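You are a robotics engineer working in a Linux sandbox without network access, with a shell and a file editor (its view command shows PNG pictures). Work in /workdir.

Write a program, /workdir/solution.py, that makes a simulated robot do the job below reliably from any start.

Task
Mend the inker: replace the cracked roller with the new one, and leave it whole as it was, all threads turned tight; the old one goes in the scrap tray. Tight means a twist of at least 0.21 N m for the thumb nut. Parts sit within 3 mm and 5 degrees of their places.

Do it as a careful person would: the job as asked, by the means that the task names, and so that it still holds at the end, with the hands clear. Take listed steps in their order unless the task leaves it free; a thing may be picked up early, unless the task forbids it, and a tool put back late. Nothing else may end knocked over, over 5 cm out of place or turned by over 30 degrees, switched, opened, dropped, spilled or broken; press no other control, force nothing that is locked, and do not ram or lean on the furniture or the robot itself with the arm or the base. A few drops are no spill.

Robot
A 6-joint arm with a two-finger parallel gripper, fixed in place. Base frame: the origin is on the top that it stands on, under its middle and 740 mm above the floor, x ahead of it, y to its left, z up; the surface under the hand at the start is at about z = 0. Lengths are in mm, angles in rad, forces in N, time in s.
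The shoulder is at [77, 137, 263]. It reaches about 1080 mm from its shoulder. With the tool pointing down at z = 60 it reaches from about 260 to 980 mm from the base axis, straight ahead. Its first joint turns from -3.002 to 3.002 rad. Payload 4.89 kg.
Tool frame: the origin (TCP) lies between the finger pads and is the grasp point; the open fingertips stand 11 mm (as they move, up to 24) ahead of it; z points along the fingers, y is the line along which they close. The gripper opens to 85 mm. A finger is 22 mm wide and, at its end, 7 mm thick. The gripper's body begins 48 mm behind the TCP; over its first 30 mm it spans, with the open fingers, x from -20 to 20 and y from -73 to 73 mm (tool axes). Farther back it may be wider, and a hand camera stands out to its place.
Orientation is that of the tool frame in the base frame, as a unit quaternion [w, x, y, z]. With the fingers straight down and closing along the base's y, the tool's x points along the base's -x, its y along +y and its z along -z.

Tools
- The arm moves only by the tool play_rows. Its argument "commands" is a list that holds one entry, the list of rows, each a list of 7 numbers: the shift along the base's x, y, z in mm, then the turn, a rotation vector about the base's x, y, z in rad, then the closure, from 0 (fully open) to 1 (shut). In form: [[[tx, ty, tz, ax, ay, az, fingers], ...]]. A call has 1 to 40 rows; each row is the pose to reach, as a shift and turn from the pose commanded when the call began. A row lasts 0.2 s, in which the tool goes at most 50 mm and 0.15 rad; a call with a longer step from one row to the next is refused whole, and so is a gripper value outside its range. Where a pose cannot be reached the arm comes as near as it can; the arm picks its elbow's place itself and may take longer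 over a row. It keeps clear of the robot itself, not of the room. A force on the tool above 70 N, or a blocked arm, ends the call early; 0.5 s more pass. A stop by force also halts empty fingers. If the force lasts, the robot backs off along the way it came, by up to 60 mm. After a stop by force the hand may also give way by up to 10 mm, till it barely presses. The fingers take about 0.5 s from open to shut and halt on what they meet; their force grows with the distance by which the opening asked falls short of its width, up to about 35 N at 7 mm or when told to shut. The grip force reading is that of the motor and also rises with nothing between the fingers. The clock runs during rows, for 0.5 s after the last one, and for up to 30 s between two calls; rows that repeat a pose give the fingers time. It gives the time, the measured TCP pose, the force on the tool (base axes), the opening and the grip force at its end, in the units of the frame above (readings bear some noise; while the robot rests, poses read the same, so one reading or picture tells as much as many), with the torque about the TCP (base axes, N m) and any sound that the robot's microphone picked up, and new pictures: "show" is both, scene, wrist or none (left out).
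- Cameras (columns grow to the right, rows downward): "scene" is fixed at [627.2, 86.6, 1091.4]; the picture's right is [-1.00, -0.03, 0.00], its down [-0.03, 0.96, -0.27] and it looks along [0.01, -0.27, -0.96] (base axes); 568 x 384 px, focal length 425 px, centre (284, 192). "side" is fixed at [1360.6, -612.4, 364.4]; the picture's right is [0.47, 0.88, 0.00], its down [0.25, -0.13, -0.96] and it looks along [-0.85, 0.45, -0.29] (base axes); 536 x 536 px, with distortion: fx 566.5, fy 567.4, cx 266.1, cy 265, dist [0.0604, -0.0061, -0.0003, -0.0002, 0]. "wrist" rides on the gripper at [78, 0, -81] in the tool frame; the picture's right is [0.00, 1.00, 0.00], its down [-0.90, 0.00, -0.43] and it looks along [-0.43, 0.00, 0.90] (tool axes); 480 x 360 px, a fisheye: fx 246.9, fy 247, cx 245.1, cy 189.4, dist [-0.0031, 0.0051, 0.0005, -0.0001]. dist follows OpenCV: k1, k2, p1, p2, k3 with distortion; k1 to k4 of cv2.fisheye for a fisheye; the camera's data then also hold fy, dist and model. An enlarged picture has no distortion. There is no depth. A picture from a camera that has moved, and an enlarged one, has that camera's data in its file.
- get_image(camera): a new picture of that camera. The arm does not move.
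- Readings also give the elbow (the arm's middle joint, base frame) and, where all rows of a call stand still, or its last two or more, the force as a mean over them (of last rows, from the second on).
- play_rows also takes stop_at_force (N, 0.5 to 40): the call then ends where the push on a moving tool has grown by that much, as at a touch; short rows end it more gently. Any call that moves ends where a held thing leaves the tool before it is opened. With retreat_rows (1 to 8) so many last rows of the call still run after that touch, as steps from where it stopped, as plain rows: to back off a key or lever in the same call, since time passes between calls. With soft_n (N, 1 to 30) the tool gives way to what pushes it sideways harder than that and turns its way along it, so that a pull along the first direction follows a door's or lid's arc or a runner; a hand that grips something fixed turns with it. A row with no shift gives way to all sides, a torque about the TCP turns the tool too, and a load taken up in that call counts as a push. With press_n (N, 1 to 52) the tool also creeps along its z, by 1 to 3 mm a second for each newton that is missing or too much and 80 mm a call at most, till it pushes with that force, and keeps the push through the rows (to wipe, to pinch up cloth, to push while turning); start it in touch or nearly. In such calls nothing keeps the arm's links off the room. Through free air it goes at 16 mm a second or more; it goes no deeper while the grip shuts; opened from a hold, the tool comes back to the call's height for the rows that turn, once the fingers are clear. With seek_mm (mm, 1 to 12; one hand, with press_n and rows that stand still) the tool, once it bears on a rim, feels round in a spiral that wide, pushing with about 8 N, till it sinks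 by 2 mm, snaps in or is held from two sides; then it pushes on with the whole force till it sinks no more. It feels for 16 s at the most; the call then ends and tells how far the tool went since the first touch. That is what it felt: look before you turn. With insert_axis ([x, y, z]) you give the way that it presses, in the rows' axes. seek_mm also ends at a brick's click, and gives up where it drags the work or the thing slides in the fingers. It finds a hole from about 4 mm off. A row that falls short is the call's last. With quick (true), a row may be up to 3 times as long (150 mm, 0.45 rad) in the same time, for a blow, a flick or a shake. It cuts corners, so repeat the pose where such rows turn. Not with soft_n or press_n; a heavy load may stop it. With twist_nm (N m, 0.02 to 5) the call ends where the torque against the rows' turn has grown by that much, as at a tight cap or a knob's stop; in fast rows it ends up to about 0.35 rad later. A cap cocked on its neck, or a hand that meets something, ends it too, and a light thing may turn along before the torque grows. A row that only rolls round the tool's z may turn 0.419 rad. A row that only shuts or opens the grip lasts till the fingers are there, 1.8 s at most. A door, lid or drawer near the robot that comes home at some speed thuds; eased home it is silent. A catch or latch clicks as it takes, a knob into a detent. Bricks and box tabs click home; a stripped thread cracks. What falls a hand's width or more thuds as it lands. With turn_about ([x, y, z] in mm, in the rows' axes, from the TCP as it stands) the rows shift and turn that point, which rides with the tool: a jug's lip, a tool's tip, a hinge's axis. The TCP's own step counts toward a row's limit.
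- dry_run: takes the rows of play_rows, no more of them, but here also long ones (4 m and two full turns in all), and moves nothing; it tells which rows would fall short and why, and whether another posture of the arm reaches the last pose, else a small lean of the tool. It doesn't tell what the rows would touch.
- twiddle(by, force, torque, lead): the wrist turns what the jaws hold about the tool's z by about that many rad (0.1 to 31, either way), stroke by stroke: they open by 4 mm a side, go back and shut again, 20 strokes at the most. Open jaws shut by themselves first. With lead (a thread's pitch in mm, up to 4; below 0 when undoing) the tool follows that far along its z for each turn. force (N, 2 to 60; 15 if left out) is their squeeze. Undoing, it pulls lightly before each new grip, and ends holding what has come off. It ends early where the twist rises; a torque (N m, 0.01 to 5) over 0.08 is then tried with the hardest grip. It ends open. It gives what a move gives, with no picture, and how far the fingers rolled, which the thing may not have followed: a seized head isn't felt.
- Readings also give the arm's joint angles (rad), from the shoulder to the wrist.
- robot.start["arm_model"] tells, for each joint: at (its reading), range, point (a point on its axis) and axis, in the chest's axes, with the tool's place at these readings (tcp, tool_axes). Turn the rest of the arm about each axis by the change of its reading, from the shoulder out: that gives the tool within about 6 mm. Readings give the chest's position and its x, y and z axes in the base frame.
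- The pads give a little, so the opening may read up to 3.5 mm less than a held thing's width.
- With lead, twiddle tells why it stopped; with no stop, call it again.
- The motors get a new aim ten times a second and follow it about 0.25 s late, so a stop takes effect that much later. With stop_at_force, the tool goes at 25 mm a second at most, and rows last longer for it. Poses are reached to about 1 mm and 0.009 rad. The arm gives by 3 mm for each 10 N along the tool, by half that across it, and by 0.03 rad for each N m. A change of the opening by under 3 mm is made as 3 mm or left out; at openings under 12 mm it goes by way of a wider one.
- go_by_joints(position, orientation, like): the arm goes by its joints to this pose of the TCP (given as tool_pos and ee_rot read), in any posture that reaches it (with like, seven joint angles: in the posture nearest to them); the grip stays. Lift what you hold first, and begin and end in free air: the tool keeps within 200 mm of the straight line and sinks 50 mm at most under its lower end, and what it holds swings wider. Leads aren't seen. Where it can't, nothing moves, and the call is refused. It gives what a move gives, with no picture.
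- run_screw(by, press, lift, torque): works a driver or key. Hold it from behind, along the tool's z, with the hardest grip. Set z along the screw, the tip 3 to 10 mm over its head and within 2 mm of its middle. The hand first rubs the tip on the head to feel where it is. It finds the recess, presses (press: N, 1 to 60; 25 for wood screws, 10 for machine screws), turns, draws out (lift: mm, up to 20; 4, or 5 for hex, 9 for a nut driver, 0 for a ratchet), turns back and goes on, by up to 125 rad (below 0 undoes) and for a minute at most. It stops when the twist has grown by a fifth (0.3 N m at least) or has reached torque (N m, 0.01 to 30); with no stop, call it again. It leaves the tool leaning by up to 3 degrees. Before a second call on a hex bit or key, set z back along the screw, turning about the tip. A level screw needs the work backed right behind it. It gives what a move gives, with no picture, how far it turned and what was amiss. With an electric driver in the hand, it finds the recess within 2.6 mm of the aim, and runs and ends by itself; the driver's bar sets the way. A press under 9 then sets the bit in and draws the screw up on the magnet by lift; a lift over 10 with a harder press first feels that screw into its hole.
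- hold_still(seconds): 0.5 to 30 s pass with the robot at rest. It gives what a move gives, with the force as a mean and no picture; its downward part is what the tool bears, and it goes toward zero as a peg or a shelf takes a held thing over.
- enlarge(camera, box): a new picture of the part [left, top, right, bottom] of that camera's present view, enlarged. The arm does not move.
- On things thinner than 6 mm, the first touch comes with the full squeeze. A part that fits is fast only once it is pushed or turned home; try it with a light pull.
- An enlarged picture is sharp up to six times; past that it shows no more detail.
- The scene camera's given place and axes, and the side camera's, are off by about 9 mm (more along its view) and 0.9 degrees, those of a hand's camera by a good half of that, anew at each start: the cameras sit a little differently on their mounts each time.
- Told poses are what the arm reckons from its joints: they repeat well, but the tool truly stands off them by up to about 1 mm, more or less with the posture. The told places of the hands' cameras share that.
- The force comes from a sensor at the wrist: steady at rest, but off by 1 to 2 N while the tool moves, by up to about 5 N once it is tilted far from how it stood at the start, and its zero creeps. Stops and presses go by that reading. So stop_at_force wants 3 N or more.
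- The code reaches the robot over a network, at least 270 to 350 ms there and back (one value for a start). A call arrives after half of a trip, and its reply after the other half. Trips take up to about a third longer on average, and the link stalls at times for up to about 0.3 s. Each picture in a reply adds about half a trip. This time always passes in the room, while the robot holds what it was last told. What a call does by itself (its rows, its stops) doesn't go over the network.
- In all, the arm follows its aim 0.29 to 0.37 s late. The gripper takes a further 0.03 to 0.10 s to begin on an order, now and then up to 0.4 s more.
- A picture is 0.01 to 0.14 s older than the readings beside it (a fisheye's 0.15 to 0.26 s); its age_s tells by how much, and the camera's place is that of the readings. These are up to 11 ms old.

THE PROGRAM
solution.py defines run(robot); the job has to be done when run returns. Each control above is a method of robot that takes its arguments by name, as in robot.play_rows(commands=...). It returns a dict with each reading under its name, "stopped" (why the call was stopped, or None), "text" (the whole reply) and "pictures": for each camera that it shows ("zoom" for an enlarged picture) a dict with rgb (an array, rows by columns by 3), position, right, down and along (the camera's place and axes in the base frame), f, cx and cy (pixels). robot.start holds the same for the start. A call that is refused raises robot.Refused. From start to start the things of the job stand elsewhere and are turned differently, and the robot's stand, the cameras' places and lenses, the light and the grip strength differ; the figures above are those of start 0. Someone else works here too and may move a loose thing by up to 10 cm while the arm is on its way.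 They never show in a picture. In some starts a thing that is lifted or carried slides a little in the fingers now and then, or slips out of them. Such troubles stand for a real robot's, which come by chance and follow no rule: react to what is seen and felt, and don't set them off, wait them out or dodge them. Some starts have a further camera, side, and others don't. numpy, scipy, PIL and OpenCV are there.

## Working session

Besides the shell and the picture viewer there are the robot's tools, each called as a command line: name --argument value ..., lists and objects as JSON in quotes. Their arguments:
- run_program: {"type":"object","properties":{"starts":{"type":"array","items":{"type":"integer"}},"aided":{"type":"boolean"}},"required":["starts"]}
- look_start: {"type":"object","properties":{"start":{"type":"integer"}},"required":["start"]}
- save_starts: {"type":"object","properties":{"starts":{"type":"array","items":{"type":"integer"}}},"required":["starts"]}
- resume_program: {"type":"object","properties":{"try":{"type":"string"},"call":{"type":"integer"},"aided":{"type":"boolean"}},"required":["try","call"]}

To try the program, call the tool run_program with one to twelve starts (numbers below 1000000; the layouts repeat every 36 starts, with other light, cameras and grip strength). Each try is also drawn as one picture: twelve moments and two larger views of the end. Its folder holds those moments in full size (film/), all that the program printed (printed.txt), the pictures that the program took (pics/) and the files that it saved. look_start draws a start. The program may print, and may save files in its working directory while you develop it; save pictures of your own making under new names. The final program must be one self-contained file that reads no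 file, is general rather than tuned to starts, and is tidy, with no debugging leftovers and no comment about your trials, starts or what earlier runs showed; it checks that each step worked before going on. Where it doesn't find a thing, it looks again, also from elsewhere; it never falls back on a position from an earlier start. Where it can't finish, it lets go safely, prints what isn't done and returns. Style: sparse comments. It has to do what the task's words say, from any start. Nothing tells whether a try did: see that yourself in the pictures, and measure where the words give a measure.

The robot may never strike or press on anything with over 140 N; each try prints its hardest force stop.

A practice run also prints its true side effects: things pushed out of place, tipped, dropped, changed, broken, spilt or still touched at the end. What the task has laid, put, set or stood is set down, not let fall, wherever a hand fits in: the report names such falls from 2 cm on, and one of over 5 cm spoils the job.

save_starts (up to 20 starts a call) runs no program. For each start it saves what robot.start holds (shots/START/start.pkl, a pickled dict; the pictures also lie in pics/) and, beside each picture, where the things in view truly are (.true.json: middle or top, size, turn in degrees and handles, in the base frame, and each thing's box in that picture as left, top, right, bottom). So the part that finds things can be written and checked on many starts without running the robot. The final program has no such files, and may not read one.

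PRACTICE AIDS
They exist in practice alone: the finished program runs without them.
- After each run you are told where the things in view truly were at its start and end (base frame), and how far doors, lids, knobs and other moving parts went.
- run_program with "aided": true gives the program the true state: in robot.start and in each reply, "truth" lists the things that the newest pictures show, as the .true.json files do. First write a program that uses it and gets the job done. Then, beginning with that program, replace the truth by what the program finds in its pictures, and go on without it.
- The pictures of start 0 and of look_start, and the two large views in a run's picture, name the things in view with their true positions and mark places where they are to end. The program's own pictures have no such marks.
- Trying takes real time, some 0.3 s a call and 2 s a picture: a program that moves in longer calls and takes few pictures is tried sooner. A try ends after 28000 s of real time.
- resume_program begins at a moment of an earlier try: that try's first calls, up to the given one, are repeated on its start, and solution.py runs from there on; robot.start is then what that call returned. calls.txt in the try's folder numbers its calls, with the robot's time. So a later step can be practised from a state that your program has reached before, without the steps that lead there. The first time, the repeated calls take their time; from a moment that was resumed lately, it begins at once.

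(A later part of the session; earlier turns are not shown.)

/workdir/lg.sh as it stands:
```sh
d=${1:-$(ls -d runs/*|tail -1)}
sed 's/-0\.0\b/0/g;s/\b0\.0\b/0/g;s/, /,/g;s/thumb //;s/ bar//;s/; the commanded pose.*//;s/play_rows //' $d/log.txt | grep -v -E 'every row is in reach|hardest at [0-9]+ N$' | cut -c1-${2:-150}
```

run_program --starts '[0,1,2,4,29,5,6,8,9,10]' --aided true

```text
start 0: the program ran to its end; ended at 1030 s after 487 calls; force stops 0; side effects: none; picture: runs/014_start0/film.png
truly, at the start (base frame, mm): damper roller middle [524.0, -211.0, 42.0], turned 135.0 degrees; new roller middle [343.0, 100.0, 24.0], turned 97.0 degrees; copper rider middle [544.0, -191.0, 60.0], turned 135.0 degrees; keeper bar middle [612.0, -259.0, 78.0], turned 135.0 degrees; keeper bar middle [477.0, -123.0, 78.0], turned 135.0 degrees; finger guard middle [591.0, -144.0, 86.0], turned 135.0 degrees; thumb nut middle [659.0, -212.0, 95.0], turned 135.0 degrees; thumb nut middle [523.0, -76.0, 95.0], turned 135.0 degrees; cracked roller middle [565.0, -170.0, 42.0], turned 135.0 degrees; scrap tray inside top [728.0, -445.0, 4.0], turned 135.0 degrees; roller cradle middle [339.0, -18.0, 19.0], turned 151.0 degrees
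truly, at the end (base frame, mm): damper roller middle [524.0, -211.0, 42.0], turned 135.0 degrees; new roller middle [565.0, -171.0, 42.0], turned 135.0 degrees; copper rider middle [545.0, -191.0, 60.0], turned 135.0 degrees; keeper bar middle [613.0, -259.0, 78.0], turned 135.0 degrees; keeper bar middle [477.0, -123.0, 78.0], turned 135.0 degrees; finger guard middle [591.0, -145.0, 86.0], turned 135.0 degrees; thumb nut middle [659.0, -212.0, 95.0], turned -64.0 degrees; thumb nut middle [523.0, -76.0, 95.0], turned -124.0 degrees; cracked roller middle [730.0, -447.0, 23.0], turned 134.0 degrees; scrap tray inside top [729.0, -446.0, 4.0], turned 135.0 degrees; scrap tray middle [729.0, -446.0, 15.0], turned 135.0 degrees; inker leaflet middle [375.0, -477.0, 133.0], turned 137.0 degrees; roller cradle middle [339.0, -18.0, 19.0], turned 151.0 degrees
The inker is mended.

start 1: the program ran to its end; ended at 1097 s after 547 calls; force stops 0; side effects: none; picture: runs/014_start1/film.png
truly, at the start (base frame, mm): damper roller middle [524.0, -141.0, 42.0], turned 135.0 degrees; new roller middle [478.0, 174.0, 26.0], turned 0.0 degrees; copper rider middle [544.0, -120.0, 60.0], turned 135.0 degrees; keeper bar middle [612.0, -188.0, 78.0], turned 135.0 degrees; keeper bar middle [477.0, -52.0, 78.0], turned 135.0 degrees; finger guard middle [591.0, -74.0, 86.0], turned 135.0 degrees; thumb nut middle [659.0, -141.0, 95.0], turned 135.0 degrees; thumb nut middle [523.0, -6.0, 95.0], turned 135.0 degrees; cracked roller middle [565.0, -100.0, 42.0], turned 135.0 degrees; scrap tray inside top [728.0, -375.0, 4.0], turned 135.0 degrees; inker leaflet middle [335.0, -283.0, 133.0], turned 142.0 degrees
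truly, at the end (base frame, mm): damper roller middle [524.0, -141.0, 42.0], turned 135.0 degrees; new roller middle [565.0, -99.0, 42.0], turned -45.0 degrees; copper rider middle [544.0, -120.0, 60.0], turned 135.0 degrees; keeper bar middle [612.0, -188.0, 78.0], turned 135.0 degrees; keeper bar middle [476.0, -52.0, 78.0], turned 135.0 degrees; finger guard middle [591.0, -73.0, 86.0], turned 135.0 degrees; thumb nut middle [659.0, -141.0, 95.0], turned -67.0 degrees; thumb nut middle [523.0, -6.0, 95.0], turned -51.0 degrees; cracked roller middle [731.0, -376.0, 23.0], turned 134.0 degrees; scrap tray inside top [729.0, -375.0, 4.0], turned 135.0 degrees; scrap tray middle [729.0, -375.0, 15.0], turned 135.0 degrees; inker leaflet middle [335.0, -283.0, 133.0], turned 142.0 degrees; roller cradle middle [416.0, 150.0, 19.0], turned 111.0 degrees
The inker is mended.

start 2: the program ran to its end; ended at 1138 s after 544 calls; force stops 0; side effects: none; picture: runs/014_start2/film.png
truly, at the start (base frame, mm): damper roller middle [418.0, -176.0, 42.0], turned 135.0 degrees; new roller middle [255.0, 97.0, 27.0], turned 38.0 degrees; copper rider middle [438.0, -156.0, 60.0], turned 135.0 degrees; keeper bar middle [506.0, -223.0, 78.0], turned 135.0 degrees; keeper bar middle [371.0, -88.0, 78.0], turned 135.0 degrees; finger guard middle [485.0, -109.0, 86.0], turned 135.0 degrees; thumb nut middle [553.0, -177.0, 95.0], turned 135.0 degrees; thumb nut middle [417.0, -41.0, 95.0], turned 135.0 degrees; cracked roller middle [459.0, -135.0, 42.0], turned 135.0 degrees; scrap tray inside top [622.0, -410.0, 4.0], turned 135.0 degrees; inker leaflet middle [349.0, -381.0, 133.0], turned 136.0 degrees; scrap tray middle [622.0, -410.0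, 15.0], turned 135.0 degrees; chemical bottle middle [552.0, -750.0, 107.0], turned 125.0 degrees
truly, at the end (base frame, mm): damper roller middle [418.0, -176.0, 42.0], turned 135.0 degrees; new roller middle [459.0, -135.0, 42.0], turned 135.0 degrees; copper rider middle [439.0, -156.0, 60.0], turned 135.0 degrees; keeper bar middle [506.0, -224.0, 78.0], turned -45.0 degrees; keeper bar middle [370.0, -88.0, 78.0], turned 135.0 degrees; finger guard middle [485.0, -109.0, 86.0], turned 135.0 degrees; thumb nut middle [553.0, -177.0, 95.0], turned -66.0 degrees; thumb nut middle [417.0, -41.0, 95.0], turned 135.0 degrees; cracked roller middle [623.0, -410.0, 23.0], turned 135.0 degrees; scrap tray inside top [622.0, -410.0, 4.0], turned 135.0 degrees; inker leaflet middle [349.0, -381.0, 133.0], turned 136.0 degrees; scrap tray middle [622.0, -410.0, 15.0], turned 135.0 degrees
The inker is mended.

start 4: the program ran to its end; ended at 1057 s after 510 calls; force stops 0; side effects: none; picture: runs/014_start4/film.png
truly, at the start (base frame, mm): damper roller middle [453.0, -282.0, 42.0], turned 135.0 degrees; new roller middle [367.0, 33.0, 19.0], turned -70.0 degrees; copper rider middle [474.0, -262.0, 60.0], turned 135.0 degrees; keeper bar middle [542.0, -330.0, 78.0], turned 135.0 degrees; keeper bar middle [406.0, -194.0, 78.0], turned 135.0 degrees; finger guard middle [520.0, -215.0, 86.0], turned 135.0 degrees; thumb nut middle [588.0, -283.0, 95.0], turned 135.0 degrees; thumb nut middle [453.0, -147.0, 95.0], turned 135.0 degrees; cracked roller middle [494.0, -241.0, 42.0], turned 135.0 degrees; scrap tray inside top [658.0, -516.0, 4.0], turned 135.0 degrees; roller cradle middle [255.0, -42.0, 19.0], turned 135.0 degrees
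truly, at the end (base frame, mm): damper roller middle [453.0, -282.0, 42.0], turned 135.0 degrees; new roller middle [495.0, -241.0, 42.0], turned -45.0 degrees; copper rider middle [474.0, -262.0, 60.0], turned 135.0 degrees; keeper bar middle [542.0, -330.0, 78.0], turned 135.0 degrees; keeper bar middle [406.0, -195.0, 78.0], turned 135.0 degrees; finger guard middle [520.0, -215.0, 86.0], turned 135.0 degrees; thumb nut middle [588.0, -283.0, 95.0], turned -76.0 degrees; thumb nut middle [453.0, -147.0, 95.0], turned -76.0 degrees; cracked roller middle [660.0, -516.0, 23.0], turned 135.0 degrees; scrap tray inside top [658.0, -516.0, 4.0], turned 135.0 degrees; scrap tray middle [658.0, -516.0, 15.0], turned 135.0 degrees; inker leaflet middle [334.0, -524.0, 133.0], turned 137.0 degrees
The inker is mended.

start 29: the program ran to its end; ended at 1178 s after 568 calls; force stops 0; side effects: none; picture: runs/014_start29/film.png
truly, at the start (base frame, mm): damper roller middle [470.0, -179.0, 42.0], turned 180.0 degrees; new roller middle [226.0, -93.0, 23.0], turned 85.0 degrees; copper rider middle [470.0, -150.0, 60.0], turned 180.0 degrees; keeper bar middle [566.0, -150.0, 78.0], turned 180.0 degrees; keeper bar middle [374.0, -150.0, 78.0], turned 180.0 degrees; finger guard middle [470.0, -84.0, 86.0], turned -180.0 degrees; thumb nut middle [566.0, -84.0, 95.0], turned -180.0 degrees; thumb nut middle [374.0, -84.0, 95.0], turned -180.0 degrees; cracked roller middle [470.0, -121.0, 42.0], turned 180.0 degrees; scrap tray inside top [780.0, -200.0, 4.0], turned 180.0 degrees; inker leaflet middle [534.0, -451.0, 133.0], turned -174.0 degrees
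truly, at the end (base frame, mm): damper roller middle [470.0, -179.0, 42.0], turned -180.0 degrees; new roller middle [470.0, -121.0, 42.0], turned 180.0 degrees; copper rider middle [470.0, -150.0, 60.0], turned -180.0 degrees; keeper bar middle [566.0, -151.0, 78.0], turned 180.0 degrees; keeper bar middle [374.0, -150.0, 78.0], turned -180.0 degrees; finger guard middle [470.0, -85.0, 86.0], turned 180.0 degrees; thumb nut middle [566.0, -84.0, 95.0], turned -25.0 degrees; thumb nut middle [374.0, -84.0, 95.0], turned -11.0 degrees; cracked roller middle [783.0, -200.0, 23.0], turned 179.0 degrees; scrap tray inside top [780.0, -200.0, 4.0], turned 180.0 degrees; scrap tray middle [780.0, -200.0, 15.0], turned 180.0 degrees; inker leaflet middle [534.0, -451.0, 133.0], turned -174.0 degrees
The inker is mended.

start 5: the program ran to its end; ended at 1084 s after 507 calls; force stops 0; side effects: none; picture: runs/014_start5/film.png
truly, at the start (base frame, mm): damper roller middle [489.0, -247.0, 42.0], turned 135.0 degrees; new roller middle [389.0, 84.0, 19.0], turned 69.0 degrees; copper rider middle [509.0, -226.0, 60.0], turned 135.0 degrees; keeper bar middle [577.0, -294.0, 78.0], turned 135.0 degrees; keeper bar middle [441.0, -158.0, 78.0], turned 135.0 degrees; finger guard middle [556.0, -180.0, 86.0], turned 135.0 degrees; thumb nut middle [624.0, -247.0, 95.0], turned 135.0 degrees; thumb nut middle [488.0, -112.0, 95.0], turned 135.0 degrees; cracked roller middle [530.0, -206.0, 42.0], turned 135.0 degrees; scrap tray inside top [693.0, -481.0, 4.0], turned 135.0 degrees; roller cradle middle [256.0, 40.0, 19.0], turned 115.0 degrees
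truly, at the end (base frame, mm): damper roller middle [488.0, -247.0, 42.0], turned 135.0 degrees; new roller middle [530.0, -206.0, 42.0], turned 135.0 degrees; copper rider middle [509.0, -226.0, 60.0], turned 135.0 degrees; keeper bar middle [577.0, -294.0, 78.0], turned 135.0 degrees; keeper bar middle [441.0, -158.0, 78.0], turned 135.0 degrees; finger guard middle [555.0, -180.0, 86.0], turned 135.0 degrees; thumb nut middle [624.0, -247.0, 95.0], turned -175.0 degrees; thumb nut middle [488.0, -112.0, 95.0], turned -75.0 degrees; cracked roller middle [695.0, -483.0, 23.0], turned 135.0 degrees; scrap tray inside top [693.0, -481.0, 4.0], turned 135.0 degrees; scrap tray middle [693.0, -481.0, 15.0], turned 135.0 degrees; inker leaflet middle [303.0, -380.0, 133.0], turned 140.0 degrees
The inker is mended.

start 6: the program ran to its end; ended at 1024 s after 487 calls; force stops 0; side effects: none; picture: runs/014_start6/film.png
truly, at the start (base frame, mm): damper roller middle [524.0, -141.0, 42.0], turned 135.0 degrees; new roller middle [492.0, 153.0, 19.0], turned 86.0 degrees; copper rider middle [544.0, -120.0, 60.0], turned 135.0 degrees; keeper bar middle [612.0, -188.0, 78.0], turned 135.0 degrees; keeper bar middle [477.0, -52.0, 78.0], turned 135.0 degrees; finger guard middle [591.0, -74.0, 86.0], turned 135.0 degrees; thumb nut middle [659.0, -141.0, 95.0], turned 135.0 degrees; thumb nut middle [523.0, -6.0, 95.0], turned 135.0 degrees; cracked roller middle [565.0, -100.0, 42.0], turned 135.0 degrees; scrap tray inside top [728.0, -375.0, 4.0], turned 135.0 degrees; roller cradle middle [350.0, 103.0, 19.0], turned 137.0 degrees
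truly, at the end (base frame, mm): damper roller middle [524.0, -141.0, 42.0], turned 135.0 degrees; new roller middle [565.0, -99.0, 42.0], turned 135.0 degrees; copper rider middle [545.0, -121.0, 60.0], turned 135.0 degrees; keeper bar middle [612.0, -188.0, 78.0], turned 135.0 degrees; keeper bar middle [476.0, -52.0, 78.0], turned 135.0 degrees; finger guard middle [591.0, -74.0, 86.0], turned 135.0 degrees; thumb nut middle [659.0, -141.0, 95.0], turned -10.0 degrees; thumb nut middle [523.0, -6.0, 95.0], turned -60.0 degrees; cracked roller middle [732.0, -374.0, 23.0], turned 135.0 degrees; scrap tray inside top [728.0, -375.0, 4.0], turned 135.0 degrees; scrap tray middle [728.0, -375.0, 15.0], turned 135.0 degrees; inker leaflet middle [397.0, -398.0, 133.0], turned 139.0 degrees
The inker is mended.

start 8: the program ran to its end; ended at 1101 s after 510 calls; force stops 0; side effects: none; picture: runs/014_start8/film.png
truly, at the start (base frame, mm): damper roller middle [559.0, -176.0, 42.0], turned 135.0 degrees; new roller middle [638.0, -22.0, 19.0], turned -40.0 degrees; copper rider middle [580.0, -156.0, 60.0], turned 135.0 degrees; keeper bar middle [648.0, -223.0, 78.0], turned 135.0 degrees; keeper bar middle [512.0, -88.0, 78.0], turned 135.0 degrees; finger guard middle [626.0, -109.0, 86.0], turned 135.0 degrees; thumb nut middle [694.0, -177.0, 95.0], turned 135.0 degrees; thumb nut middle [559.0, -41.0, 95.0], turned 135.0 degrees; cracked roller middle [600.0, -135.0, 42.0], turned 135.0 degrees; scrap tray inside top [764.0, -410.0, 4.0], turned 135.0 degrees
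truly, at the end (base frame, mm): damper roller middle [559.0, -176.0, 42.0], turned 135.0 degrees; new roller middle [600.0, -135.0, 42.0], turned -45.0 degrees; copper rider middle [580.0, -156.0, 60.0], turned 135.0 degrees; keeper bar middle [648.0, -223.0, 78.0], turned 135.0 degrees; keeper bar middle [512.0, -88.0, 78.0], turned 135.0 degrees; finger guard middle [626.0, -109.0, 86.0], turned 135.0 degrees; thumb nut middle [694.0, -177.0, 95.0], turned -61.0 degrees; thumb nut middle [559.0, -41.0, 95.0], turned -94.0 degrees; cracked roller middle [763.0, -409.0, 23.0], turned 135.0 degrees; scrap tray inside top [764.0, -410.0, 4.0], turned 135.0 degrees; scrap tray middle [764.0, -410.0, 15.0], turned 135.0 degrees; inker leaflet middle [338.0, -260.0, 133.0], turned 138.0 degrees
The inker is mended.

start 9: the program ran to its end; ended at 1186 s after 553 calls; force stops 0; side effects: none; picture: runs/014_start9/film.png
truly, at the start (base frame, mm): damper roller middle [453.0, -211.0, 42.0], turned 135.0 degrees; new roller middle [367.0, 8.0, 27.0], turned -159.0 degrees; copper rider middle [474.0, -191.0, 60.0], turned 135.0 degrees; keeper bar middle [542.0, -259.0, 78.0], turned 135.0 degrees; keeper bar middle [406.0, -123.0, 78.0], turned 135.0 degrees; finger guard middle [520.0, -144.0, 86.0], turned 135.0 degrees; thumb nut middle [588.0, -212.0, 95.0], turned 135.0 degrees; thumb nut middle [453.0, -76.0, 95.0], turned 135.0 degrees; cracked roller middle [494.0, -170.0, 42.0], turned 135.0 degrees; scrap tray inside top [658.0, -445.0, 4.0], turned 135.0 degrees; roller cradle middle [338.0, 57.0, 19.0], turned 112.0 degrees
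truly, at the end (base frame, mm): damper roller middle [454.0, -211.0, 42.0], turned 135.0 degrees; new roller middle [494.0, -171.0, 42.0], turned -45.0 degrees; copper rider middle [474.0, -191.0, 60.0], turned 135.0 degrees; keeper bar middle [541.0, -259.0, 78.0], turned 135.0 degrees; keeper bar middle [406.0, -123.0, 78.0], turned 135.0 degrees; finger guard middle [520.0, -144.0, 86.0], turned 135.0 degrees; thumb nut middle [588.0, -212.0, 95.0], turned -82.0 degrees; thumb nut middle [453.0, -76.0, 95.0], turned -66.0 degrees; cracked roller middle [657.0, -444.0, 23.0], turned 135.0 degrees; scrap tray inside top [658.0, -445.0, 4.0], turned 135.0 degrees; scrap tray middle [658.0, -445.0, 15.0], turned 135.0 degrees; inker leaflet middle [241.0, -384.0, 133.0], turned 159.0 degrees; roller cradle middle [339.0, 54.0, 19.0], turned 111.0 degrees
The inker is mended.

start 10: the program ran to its end; ended at 1181 s after 557 calls; force stops 0; side effects: none; picture: runs/014_start10/film.png
truly, at the start (base frame, mm): damper roller middle [559.0, -176.0, 42.0], turned 135.0 degrees; new roller middle [427.0, 115.0, 23.0], turned -135.0 degrees; copper rider middle [580.0, -156.0, 60.0], turned 135.0 degrees; keeper bar middle [648.0, -223.0, 78.0], turned 135.0 degrees; keeper bar middle [512.0, -88.0, 78.0], turned 135.0 degrees; finger guard middle [626.0, -109.0, 86.0], turned 135.0 degrees; thumb nut middle [694.0, -177.0, 95.0], turned 135.0 degrees; thumb nut middle [559.0, -41.0, 95.0], turned 135.0 degrees; cracked roller middle [600.0, -135.0, 42.0], turned 135.0 degrees; scrap tray inside top [764.0, -410.0, 4.0], turned 135.0 degrees; inker leaflet middle [434.0, -377.0, 133.0], turned 133.0 degrees; roller cradle middle [339.0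, 28.0, 19.0], turned 154.0 degrees
truly, at the end (base frame, mm): damper roller middle [559.0, -176.0, 42.0], turned 135.0 degrees; new roller middle [601.0, -135.0, 42.0], turned -45.0 degrees; copper rider middle [580.0, -156.0, 60.0], turned 135.0 degrees; keeper bar middle [648.0, -223.0, 78.0], turned 135.0 degrees; keeper bar middle [512.0, -87.0, 78.0], turned 135.0 degrees; finger guard middle [627.0, -109.0, 86.0], turned 135.0 degrees; thumb nut middle [694.0, -177.0, 95.0], turned -59.0 degrees; thumb nut middle [559.0, -41.0, 95.0], turned -67.0 degrees; cracked roller middle [763.0, -407.0, 23.0], turned 135.0 degrees; scrap tray inside top [764.0, -410.0, 4.0], turned 135.0 degrees; scrap tray middle [764.0, -410.0, 15.0], turned 135.0 degrees; inker leaflet middle [434.0, -377.0, 133.0], turned 133.0 degrees
The inker is mended.
```

```bash
cd /workdir; for d in runs/014_*; do echo "## $d"; sh lg.sh $d 130 | grep -E 'LOST|hunt|insert [a-z ]+ [1-9] |missed|False|tighten|calib|cpu' | cut -c1-130; done
```

```text
## runs/014_start0
[13] calib 6 0.73 (544.5,-191.1,0 y44.9 p0.0 r0.0) (1.6,8.3,-0.2 y0.4 p0.6 r-0.2)
[377] start 1.49 False 0.05 [-4.7,-0.3,1.9] [522.9,-76.2,117.5] ecc [0.74,-0.62]
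[385] stroke 4.08 False 0.04 [-0.1,-1.4,1.5] 27.8
[390] stroke 3.15 False 0.02 [0.5,-0.9,1.6] 27.8
[395] stroke 2.23 False 0.03 [0.6,-1.0,1.9] 25.9
[400] stroke 1.31 False 0.03 [-0.5,-1.0,2.0] 27.8
[405] stroke 0.39 False -0.03 [0.1,-1.4,-1.2] 27.8
[417] tighten [0.24,0.21,0.3,0.3,0.28,0.34,0.38] 25.9
[441] start -0.12 False 0.07 [-1.3,0.6,4.4] [659.5,-212.4,118.2] ecc [-0.34,0.19]
[449] stroke 4.08 False 0.02 [-0.4,2.6,1.3] 27.8
[454] stroke 3.15 False 0.04 [0.6,2.4,1.4] 27.8
[459] stroke 2.23 False 0.04 [-1.1,2.3,0.6] 25.9
[464] stroke 1.31 False 0.03 [-0.4,2.2,1.3] 27.8
[469] stroke 0.38 False 0.02 [0,2.6,1.1] 27.4
[482] tighten [0.18,0.2,0.11,0.16,0.18,0.21,0.35,0.47] 25.9
[487] cpu 38.35
## runs/014_start1
[13] calib 0 0.76 (544.5,-119.9,0 y45.0 p0.0 r0.0) (3.5,3.0,11.4 y0.3 p-0.2 r-0.4)
[358] insert finger guard 1 left 14.28 spare 0 [[1.0,-0.7,15.1],[0.6,-1.1,12.4]] [-0.7,0.2,0.1]
[365] insert finger guard 2 left 14.2 spare 0 [[0.6,-1.1,15.2],[1.6,-0.1,12.3]] [-0.1,0.5,-0.5]
[375] insert finger guard 3 left 14.48 spare 0 [[-1.2,1.7,14.8],[-1.4,1.5,15.6]] [-0.4,1.0,-0.9]
[382] insert finger guard 4 left 13.29 spare 0 [[0.4,-1.0,14.2],[0.3,-1.1,13.3]] [1.6,-1.6,-1.7]
[389] insert finger guard 5 left 14.22 spare 0 [[1.6,0,15.1],[1.4,-0.1,12.9]] [-0.4,0.5,1.6]
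[396] insert finger guard 6 left 6.2 spare 0 [[-0.8,0.1,5.7],[0,0.9,7.5]] [-0.6,-0.4,-1.2]
[401] insert finger guard 7 left -0.57 spare 0 [[0.7,-1.1,-0.3],[0.7,-1.2,-1.5]] [0.1,-0.1,-0.5]
[430] start -0.03 False 0.04 [-0.4,0.2,2.1] [522.7,-5.6,118.8] ecc [0.86,0.19]
[438] stroke 4.08 False 0 [0.7,0.6,-3.5] 27.6
[443] stroke 3.15 False 0.03 [0.9,-0.2,-0.5] 27.6
[450] stroke 2.23 False 0.02 [-0.5,0.4,-0.1] 26.0
[455] stroke 1.31 False 0.03 [0.3,0.2,-0.1] 27.6
[460] stroke 0.39 False 0.02 [0,0.1,-0.4] 27.2
[473] tighten [0.26,0.18,0.29,0.2,0.11,0.39,0.41,0.26] 26.0
[500] start -0.86 False 0.04 [0.2,-0.6,2.2] [660.0,-141.7,118.7] ecc [-0.96,0.72]
[508] stroke 4.08 False 0.03 [-0.5,0.8,-0.4] 27.6
[513] stroke 3.15 False 0.02 [0.2,0.2,-0.5] 27.6
[518] stroke 2.23 False 0.03 [0.2,-0.2,-0.4] 26.0
[525] stroke 1.31 False 0.02 [-1.4,-3.7,-0.3] 27.6
[530] stroke 0.38 False 0 [0.8,-0.6,-0.6] 27.2
[542] tighten [0.13,0.17,0.21,0.19,0.34,0.28,0.44] 26.0
[547] cpu 33.32
## runs/014_start10
[13] calib 11 0.7 (579.8,-155.5,0 y45.1 p0.0 r0.0) (4.8,-4.5,4.0 y-0.1 p0.5 r-0.4)
[267] hunt copper rider 1.64 (921.9,-350.9,12.9 y166.8 p-0.9 r0) ERR [-0.1,0.1,-2.1] t111
[267] hunt copper rider 1.64 (921.9,-350.9,12.9 y166.9 p-1.0 r0) ERR [-0.1,0.1,-2.1] t111
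[267] hunt copper rider 1.64 (921.9,-350.9,12.9 y166.9 p-1.0 r0.0) ERR [-0.1,0.1,-2.1] t111
[444] start 1.97 False 0.01 [-2.6,1.1,3.4] [558.4,-40.6,117.9] ecc [-0.1,-0.24]
[453] stroke 4.08 False 0.02 [1.8,-0.6,-3.6] 27.5
[459] stroke 3.15 False -0.03 [1.7,-0.2,-3.2] 27.5
[465] stroke 2.23 False -0.02 [1.5,-0.4,-2.8] 26.0
[470] stroke 1.31 False 0.01 [2.8,3.9,-0.3] 27.5
[475] stroke 0.39 False 0.03 [3.0,2.5,-0.6] 27.2
[486] tighten [0.04,0.23,0.11,0.34,0.37,0.3] 26.0
[510] start -0.65 False 0 [-3.0,0.4,3.4] [694.7,-176.4,118.8] ecc [-0.72,-0.02]
[518] stroke 4.08 False 0.01 [1.5,-0.7,-0.6] 27.5
[524] stroke 3.15 False -0.01 [1.4,-1.0,-2.6] 27.5
[530] stroke 2.23 False -0.03 [1.5,-0.8,-3.0] 26.0
[535] stroke 1.31 False -0.05 [0.2,-1.9,-0.4] 27.5
[542] stroke 0.38 False 0.03 [1.6,0.7,-0.6] 27.5
[552] tighten [0.12,0.29,0.26,0.4,0.41] 26.0
[557] cpu 66.88
## runs/014_start2
[13] calib 0 0.73 (438.3,-155.0,0 y45.1 p0.0 r0.0) (4.2,-3.2,0.2 y-0.4 p0 r-0.2)
[168] LOST first keeper (598.3,-280.3,143.3 y98.9 p0.1 r0.1 FLIP)
[177] hunt first keeper 1.7 (650.9,-279.0,1.6 y126.4 p0.5 r8.2) 
[177] hunt first keeper 1.68 (650.9,-279.1,1.5 y126.4 p0.4 r8.7) 
[177] hunt first keeper 1.38 (651.4,-279.9,0.2 y126.6 p-0.7 r70.2) 
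[409] start 1.73 False 0.02 [-0.8,3.0,0.9] [416.5,-40.5,117.7] ecc [1.09,-0.83]
[419] stroke 4.08 False 0 [0.8,-0.9,-3.0] 27.5
[424] stroke 3.15 False 0 [0.7,-0.3,-0.4] 27.5
[429] stroke 2.23 False 0.02 [0.6,-0.8,-0.5] 25.9
[434] stroke 1.31 False 0.03 [1.9,-0.8,0] 27.5
[439] stroke 0.38 False 0.03 [0.5,-0.7,0.1] 27.2
[450] tighten not [0.11,0.11,0.2,0.17] 25.9
[466] tighten [0.05,0.01,-0.07,0.25,0.22,0.23,0.31,0.3,0.36,0.29,0.49] 25.9
[496] start 0.3 False 0.02 [3.3,-1.0,4.7] [553.0,-176.4,118.0] ecc [0.38,0.11]
[504] stroke 4.08 False -0.02 [1.2,-0.4,-1.5] 27.5
[509] stroke 3.15 False 0 [1.0,0.1,0.3] 27.5
[514] stroke 2.23 False 0.03 [1.0,0.4,0.2] 25.9
[519] stroke 1.31 False 0.02 [2.2,-0.7,0.2] 27.5
[526] stroke 0.39 False 0.03 [4.0,1.0,-0.3] 27.2
[539] tighten [0.06,0.23,0.21,0.32,0.36,0.36] 25.9
[544] cpu 39.04
## runs/014_start29
[13] calib 0 0.72 (470.6,-149.7,0 y89.9 p0.0 r0.0) (1.2,7.2,-8.5 y0.2 p0.3 r0)
[317] insert second keeper 1 left -0.34 spare 0 [[0.5,-0.3,-1.7],[0.5,-0.3,-0.3]] [0.1,-0.3,0.2]
[363] insert first keeper 1 left 12.81 spare 0 [[0.5,0.9,12.6],[-0.3,0.9,13.3]] [-0.5,-0.2,-1.3]
[374] insert first keeper 2 left 11.11 spare 0 [[-0.6,1.2,12.4],[0.4,1.2,10.4]] [0.2,-1.2,-0.9]
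[384] insert first keeper 3 left 0.02 spare 0 [[0.5,-0.5,-0.1],[0,-0.5,-0.1]] [0.6,0.1,-0.9]
[416] insert finger guard 1 left 6.53 spare 0 [[0.4,-0.1,6.5],[0.4,0.1,6.6]] [0.6,-0.3,-0.4]
[421] insert finger guard 2 left -0.53 spare 0 [[-0.1,-0.5,-1.2],[-0.1,-0.5,0.5]] [-0.6,0.3,1.6]
[451] start 0.44 False 0.03 [-4.3,-2.8,5.7] [374.4,-83.9,119.0] ecc [-0.59,-0.16]
[459] stroke 4.08 False 0.03 [-4.8,-2.0,-0.7] 25.8
[466] stroke 3.15 False 0.02 [-0.5,-1.1,-0.6] 27.7
[473] stroke 2.23 False 0.04 [-0.2,-1.1,-0.7] 27.7
[480] stroke 1.31 False 0.02 [-1.4,-3.8,-3.9] 25.8
[487] stroke 0.39 False 0.01 [-2.0,-4.3,-0.8] 27.7
[497] tighten [0.33,0.18,0.38,0.42,0.39] 27.4
[521] start 2.06 False 0.03 [-2.8,-3.2,2.5] [565.7,-84.2,119.1] ecc [0.66,0.26]
[529] stroke 4.08 False 0.02 [0.3,-1.6,-0.1] 27.7
[534] stroke 3.16 False 0.05 [0.3,-1.4,-0.5] 27.7
[539] stroke 2.23 False 0.01 [0.1,-0.5,-0.3] 25.8
[544] stroke 1.31 False 0.03 [-0.1,-0.2,-0.7] 27.7
[549] stroke 0.39 False 0.03 [-3.2,-4.1,-0.1] 27.4
[563] tighten [0.1,0.28,0.24,0.29,0.31,0.31,0.23,0.31,0.49] 25.8
[568] cpu 38.38
## runs/014_start4
[13] calib 0 0.73 (473.7,-262.1,0 y45.0 p0.0 r0.0) (-5.4,2.6,-4.5 y-0.9 p-0.2 r-0.1)
[319] insert second keeper 1 left -0.51 spare 0 [[0.1,-1.0,-1.6],[0.1,-1.1,-0.1]] [-0.9,-0.2,0.1]
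[395] start 0.14 False 0.05 [-1.5,-0.9,2.1] [452.1,-147.3,118.9] ecc [0.45,-0.04]
[403] stroke 4.08 False -0.02 [-0.2,-0.7,-0.8] 27.5
[408] stroke 3.15 False -0.01 [-0.3,0,-1.1] 27.5
[413] stroke 2.23 False -0.03 [-0.1,-1.0,-0.8] 25.9
[418] stroke 1.31 False -0.02 [-0.5,-0.2,-0.5] 27.5
[423] stroke 0.38 False 0 [-0.7,-1.3,-1.1] 27.2
[436] tighten [0.01,0.14,0.16,0.35,0.23,0.34,0.36,0.37] 25.9
[464] start -0.19 False 0.04 [-1.4,0.5,3.2] [588.6,-283.3,119.2] ecc [-0.29,0.1]
[472] stroke 4.08 False 0.03 [-0.5,0.1,-0.5] 27.5
[477] stroke 3.15 False 0.01 [-0.6,-0.2,-0.1] 27.5
[482] stroke 2.23 False 0.05 [-0.7,-0.6,-0.9] 25.9
[487] stroke 1.31 False 0.01 [-0.1,0.1,-0.8] 28.1
[492] stroke 0.38 False 0 [-0.1,-0.4,-0.7] 27.2
[505] tighten [0.18,0.28,0.14,0.26,0.23,0.29,0.36,0.46] 25.9
[510] cpu 29.49
## runs/014_start5
[13] calib 0 0.79 (509.6,-227.1,0 y44.9 p0.0 r0.0) (3.1,0.8,12.3 y0.1 p0.4 r0.3)
[356] insert finger guard 1 left 5.21 spare 0 [[0.5,-0.6,5.3],[0,-1.0,5.5]] [0.4,-0.3,-0.6]
[366] insert finger guard 2 left 14.43 spare 0 [[-0.3,0.5,14.7],[-0.5,0.2,14.3]] [-0.4,0.6,0]
[372] insert finger guard 3 left -0.74 spare 0 [[1.2,-1.8,-0.2],[1.3,-1.7,-1.4]] [0.1,1.0,0.6]
[397] start 1.77 False 0.03 [-5.7,0.3,3.6] [488.6,-112.4,118.4] ecc [-0.55,0.1]
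[406] stroke 4.08 False -0.04 [0.1,0,-2.7] 27.7
[411] stroke 3.15 False -0.01 [0.6,0.8,-0.1] 27.7
[417] stroke 2.23 False 0.04 [0,4.8,0.8] 26.1
[422] stroke 1.31 False -0.01 [0.2,0,-0.8] 28.1
[428] stroke 0.38 False 0.04 [-0.3,4.1,-0.4] 27.1
[439] tighten [0.14,0.06,0.11,0.33,0.28,0.41] 26.1
[464] start 2.35 False 0.05 [-4.4,3.9,4.0] [623.5,-247.7,119.7] ecc [0.87,-0.68]
[472] stroke 4.08 False -0.02 [0,0.3,0.8] 27.7
[477] stroke 3.15 False 0 [-0.4,0.5,0.1] 27.7
[482] stroke 2.23 False -0.03 [-0.4,0.3,-0.2] 26.1
[487] stroke 1.31 False 0.05 [-1.5,0.4,-0.2] 27.7
[492] stroke 0.39 False 0.01 [-0.2,0.7,0.5] 27.1
[502] tighten [0.11,0.17,0.27,0.33,0.4] 26.1
[507] cpu 30.44
## runs/014_start6
[13] calib 0 0.76 (544.7,-120.1,0 y45.0 p0.0 r0.0) (-4.9,-3.3,-0.5 y-0.2 p-0.6 r-0.1)
[374] start -0.66 False 0.02 [0.2,-0.2,4.4] [524.5,-5.6,118.9] ecc [-1.54,0.32]
[382] stroke 4.08 False 0 [0.6,0.4,0.8] 27.6
[387] stroke 3.16 False -0.01 [1.2,0.5,1.0] 27.6
[392] stroke 2.23 False -0.01 [1.3,0.3,-2.1] 26.0
[399] stroke 1.31 False -0.03 [1.0,-0.2,-2.0] 27.6
[404] stroke 0.39 False 0.05 [-1.9,3.8,1.8] 27.3
[416] tighten [0.22,0.26,0.34,0.2,0.25,0.39,0.42] 26.0
[440] start -0.15 False 0.03 [-0.2,0.2,4.5] [659.7,-141.6,119.0] ecc [-0.19,0.29]
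[449] stroke 4.08 False 0.01 [0.6,0.7,0.5] 27.6
[456] stroke 3.15 False -0.02 [0.6,0.4,-2.1] 27.6
[461] stroke 2.23 False 0.01 [1.7,1.2,0.5] 26.0
[467] stroke 1.31 False -0.03 [1.7,1.3,-2.0] 27.6
[473] stroke 0.39 False -0.01 [1.3,-0.1,0.7] 27.6
[482] tighten [0.13,0.34,0.31,0.38] 26.0
[487] cpu 31.62
## runs/014_start8
[13] calib 11 0.69 (580.1,-155.8,0 y44.9 p0.0 r0.0) (1.1,-1.8,1.9 y0 p0.5 r0.1)
[398] start 0.98 False 0.02 [-5.4,-2.8,3.0] [559.1,-41.2,119.1] ecc [-0.42,0.2]
[407] stroke 4.08 False -0.01 [-0.8,-1.2,-2.2] 27.5
[412] stroke 3.15 False 0 [-3.8,-3.7,-1.2] 27.5
[417] stroke 2.23 False -0.03 [-0.5,-1.6,-1.7] 25.9
[422] stroke 1.31 False 0.03 [-3.6,-3.4,1.2] 27.5
[427] stroke 0.38 False -0.01 [-2.8,-2.6,-0.7] 27.5
[441] tighten [0.23,0.15,0.21,0.23,0.3,0.22,0.28,0.37,0.42] 25.9
[465] start 0.12 False 0.02 [-2.5,-0.6,3.5] [694.6,-176.9,117.7] ecc [-0.27,-0.35]
[473] stroke 4.08 False 0.03 [-3.7,-3.5,1.5] 27.5
[478] stroke 3.15 False 0.04 [-3.0,-2.1,0.9] 27.5
[483] stroke 2.23 False 0 [-3.6,-3.0,0.9] 25.9
[488] stroke 1.31 False -0.04 [-0.5,-2.0,-1.8] 27.5
[493] stroke 0.38 False 0.07 [-1.1,-1.1,1.7] 27.2
[505] tighten [0.11,0.2,0.24,0.25,0.38,0.35,0.44] 25.9
[510] cpu 46.62
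## runs/014_start9
[13] calib 11 0.67 (473.4,-190.7,0 y44.9 p0.0 r0.0) (-0.7,-3.0,3.4 y0.1 p-0.6 r0.0)
[245] missed 0 52.0
[270] insert new roller 1 left 0.3 spare 0 [[0.1,0.1,0.2],[0.1,0,0.5]] [-0.3,0.2,-1.9]
[371] hunt finger guard 1.33 (679.3,-154.5,0.1 y134.1 p-0.5 r11.3) ERR [-0.7,-0.5,-2.9] t0
[371] hunt finger guard 1.33 (679.3,-154.5,0.1 y134.1 p-0.2 r13.0) ERR [-0.7,-0.5,-2.9] t0
[371] hunt finger guard 1.33 (679.3,-154.5,0.2 y134.1 p-0.5 r11.3) ERR [-0.7,-0.5,-2.8] t0
[422] start -0.05 False 0.05 [1.7,-3.0,2.7] [452.6,-76.6,118.2] ecc [0.22,0.19]
[431] stroke 4.08 False 0.02 [0.5,-0.5,-2.9] 27.5
[437] stroke 3.15 False -0.01 [-2.7,-2.2,0.8] 27.5
[442] stroke 2.23 False 0.03 [2.9,-2.4,0.4] 26.0
[447] stroke 1.31 False 0.02 [-2.7,-2.8,-0.3] 27.5
[454] stroke 0.38 False 0.01 [-2.6,-3.7,0.1] 27.2
[468] tighten [0.22,0.02,0.19,0.3,0.27,0.28,0.36,0.41] 26.0
[492] start 4.84 False 0.02 [-0.3,0.5,3.7] [587.6,-212.0,123.3] ecc [0.6,-0.14]
[501] start 0.11 False 0.06 [-4.4,2.1,3.1] [587.9,-212.1,121.1] ecc [-0.48,0.55]
[509] stroke 4.08 False 0.04 [-0.1,0.4,-0.1] 27.5
[515] stroke 3.15 False 0.04 [-0.9,0.2,0.2] 27.5
[522] stroke 2.23 False 0.05 [-2.3,-2.2,-0.1] 26.0
[529] stroke 1.31 False 0.03 [0.4,1.0,0.3] 27.5
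[534] stroke 0.39 False 0.01 [-0.5,0.5,-0.2] 27.2
[548] tighten [0.16,0.14,0.24,0.24,0.33,0.31,0.37] 26.0
[553] cpu 51.01
```

View /workdir/runs/014_start10/film.png

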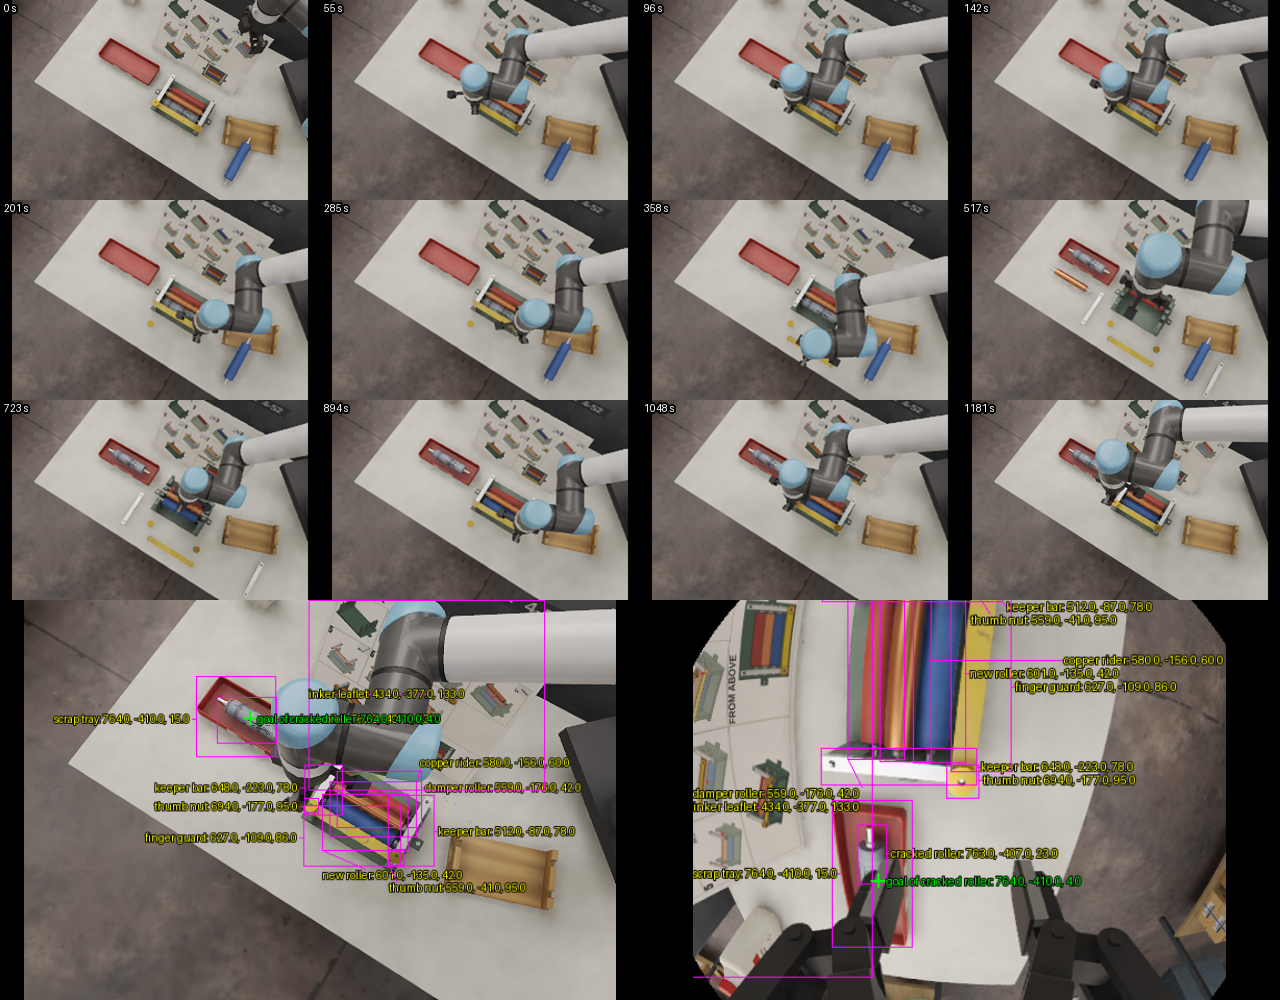

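```bash
cd /workdir && for s in 1 5; do echo "## $s"; sh lg.sh runs/014_start$s 140 | awk '/== finger guard insert/{f=1} /== second nut screw/{f=0} f' | grep -v '!' | head -34; done
```

```text
## 1
[329] == finger guard insert
[332] sight finger guard 1.82 (714.7,-17.8,2.4 y135.1 p0 r-0.1) ERR [-0.3,0.2,-0.6] t0
[332]   level 1.81 (714.7,-17.9,3.0 y135.1 p0.0 r0) ERR [-0.3,0.1,0] t0
[333] plan finger guard (0,0,21.9 y0.0 p0.0 r0.0 FLIP) 36.0
[336] sight finger guard 1.84 (714.7,-17.9,2.5 y135.1 p-0.1 r-0.1) ERR [-0.3,0.1,-0.5] t0
[336]   level 1.85 (714.8,-18.0,3.0 y135.1 p0.0 r0) ERR [-0.2,0,0] t0
[339] closed 0 22.0 [0.22,-0.3,-0.22] (714.7,-18.5,25.5 y135.3 p0.3 r-0.2 FLIP)
[341] grip finger guard 1.56 (-2.0,0.1,-23.2 y-0.2 p0.1 r-0.3) ERR [1.8,-1.5,-0.6] t0
[343] grip finger guard 1.56 (-1.8,0.2,-23.3 y-0.1 p0.0 r-0.3) ERR [1.0,-1.7,-1.4] t0
[345] grip finger guard 1.63 (-3.8,0.2,-23.7 y-0.2 p0.4 r-0.2) ERR [2.6,-3.2,-1.4] t0
[349] grip finger guard 1.58 (-1.9,0.2,-23.2 y-0.1 p0.4 r-0.2) ERR [1.5,-0.7,-0.6] t0
[349] insert finger guard 0 left 13.86 spare 0 [[-2.2,1.2,15.2],[-1.3,2.0,13.6]] [-0.5,-0.2,-0.8]
[351] grip finger guard 1.57 (-1.9,0.2,-23.2 y-0.1 p0.4 r-0.3) ERR [1.0,-1.8,-0.7] t0
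[358] grip finger guard 1.65 (-3.7,0.2,-23.6 y-0.1 p1.0 r-0.1) ERR [2.0,-2.2,-1.3] t0
[358] insert finger guard 1 left 14.28 spare 0 [[1.0,-0.7,15.1],[0.6,-1.1,12.4]] [-0.7,0.2,0.1]
[360] grip finger guard 1.56 (-1.8,0.2,-23.2 y-0.1 p0.7 r-0.2) ERR [1.1,-1.2,-0.7] t1
[365] grip finger guard 1.55 (-4.2,0.2,-23.7 y-0.1 p1.2 r0.1) ERR [3.3,-2.9,-1.3] t0
[365] insert finger guard 2 left 14.2 spare 0 [[0.6,-1.1,15.2],[1.6,-0.1,12.3]] [-0.1,0.5,-0.5]
[367] grip finger guard 1.56 (-4.8,0.3,-23.8 y-0.1 p1.4 r0.3) ERR [3.1,-3.5,-1.6] t1
[375] grip finger guard 1.66 (-1.7,0.2,-23.1 y-0.1 p1.7 r0.1) ERR [0.9,-1.7,-0.8] t1
[375] insert finger guard 3 left 14.48 spare 0 [[-1.2,1.7,14.8],[-1.4,1.5,15.6]] [-0.4,1.0,-0.9]
[377] grip finger guard 1.7 (-1.7,0.2,-23.1 y-0.1 p1.7 r0) ERR [0.7,-1.5,-0.4] t1
[382] grip finger guard 1.67 (-1.7,0.2,-23.0 y0 p1.9 r-0.1) ERR [1.6,-1.3,-0.2] t0
[382] insert finger guard 4 left 13.29 spare 0 [[0.4,-1.0,14.2],[0.3,-1.1,13.3]] [1.6,-1.6,-1.7]
[384] grip finger guard 1.67 (-1.7,0.2,-23.0 y0 p1.9 r-0.2) ERR [1.1,-1.2,-0.4] t0
[389] grip finger guard 1.75 (-3.1,0.2,-23.4 y0 p2.3 r-0.1) ERR [1.7,-2.4,-1.0] t0
[389] insert finger guard 5 left 14.22 spare 0 [[1.6,0,15.1],[1.4,-0.1,12.9]] [-0.4,0.5,1.6]
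[391] grip finger guard 1.66 (-1.6,0.2,-23.0 y0 p2.1 r-0.1) ERR [0.9,-1.1,-0.9] t0
[396] grip finger guard 1.8 (-0.2,0.2,-22.5 y-0.2 p2.0 r-0.3) ERR [-0.1,0.2,-0.4] t1
[396] insert finger guard 6 left 6.2 spare 0 [[-0.8,0.1,5.7],[0,0.9,7.5]] [-0.6,-0.4,-1.2]
[398] grip finger guard 1.7 (0.1,0.2,-22.7 y-0.2 p1.9 r-0.4) ERR [0,0,-0.7] t0
[401] grip finger guard 1.71 (-1.7,0.2,-22.9 y-0.1 p2.2 r-0.4) ERR [1.0,-1.4,-0.9] t0
[401] insert finger guard 7 left -0.57 spare 0 [[0.7,-1.1,-0.3],[0.7,-1.2,-1.5]] [0.1,-0.1,-0.5]
[405] sight finger guard 1.84 (591.1,-73.3,85.9 y135.0 p0.3 r0.1) ERR [0.1,-0.3,-0.1] t0
## 5
[325] == finger guard insert
[328] sight finger guard 1.87 (599.1,-68.1,2.4 y135.2 p-0.3 r0) ERR [0.1,-1.1,-0.6] t0
[328]   level 1.87 (599.2,-68.2,3.0 y135.2 p0.0 r0) ERR [0.2,-1.2,0] t0
[329] plan finger guard (0,0,21.9 y0.0 p0.0 r0.0 FLIP) 36.0
[332] sight finger guard 1.85 (599.0,-68.0,2.6 y135.2 p-0.2 r-0.4) ERR [0,-1.0,-0.4] t0
[332]   level 1.84 (599.2,-68.1,3.0 y135.2 p0.0 r0) ERR [0.2,-1.1,0] t0
[335] closed 0 22.1 [0.36,0.24,0.24] (599.1,-68.5,24.9 y135.3 p0.1 r0.3 FLIP)
[337] grip finger guard 1.54 (-1.2,-0.4,-22.6 y-0.1 p0.2 r0.4) ERR [2.2,-1.9,-0.4] t0
[339] grip finger guard 1.56 (-1.2,-0.4,-22.7 y-0.1 p0.2 r0.4) ERR [1.3,-2.0,-0.9] t0
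[341] grip finger guard 1.56 (-1.2,-0.4,-22.7 y-0.1 p0.2 r0.5) ERR [1.4,-2.0,-0.3] t0
[346] grip finger guard 1.57 (0.6,-0.4,-22.3 y-0.1 p-0.1 r0.7) ERR [0.4,-0.9,-0.7] t0
[346] insert finger guard 0 left 4.85 spare 0 [[-1.3,0.1,5.2],[-0.5,0.9,5.3]] [0.4,-0.7,-0.3]
[348] grip finger guard 1.55 (-1.2,-0.4,-22.6 y-0.1 p0.2 r0.7) ERR [1.5,-2.0,-0.1] t1
[356] grip finger guard 1.58 (-1.0,-0.4,-22.5 y0 p0.4 r0.7) ERR [1.6,-1.2,-0.6] t1
[356] insert finger guard 1 left 5.21 spare 0 [[0.5,-0.6,5.3],[0,-1.0,5.5]] [0.4,-0.3,-0.6]
[358] grip finger guard 1.55 (-1.2,-0.4,-22.6 y0 p0.5 r0.7) ERR [1.9,-2.0,-0.6] t1
[366] grip finger guard 1.57 (-1.1,-0.4,-22.6 y0 p0.7 r0.7) ERR [1.9,-2.1,-0.5] t0
[366] insert finger guard 2 left 14.43 spare 0 [[-0.3,0.5,14.7],[-0.5,0.2,14.3]] [-0.4,0.6,0]
[368] grip finger guard 1.55 (-1.2,-0.4,-22.5 y0 p0.7 r0.7) ERR [1.9,-1.8,-0.3] t0
[372] grip finger guard 1.63 (-2.3,-0.4,-22.7 y0 p0.7 r0.8) ERR [2.5,-2.2,-0.8] t0
[372] insert finger guard 3 left -0.74 spare 0 [[1.2,-1.8,-0.2],[1.3,-1.7,-1.4]] [0.1,1.0,0.6]
[376] sight finger guard 1.89 (555.4,-180.3,85.5 y135.0 p-0.2 r0.3) ERR [0.4,-0.3,-0.5] t0
```

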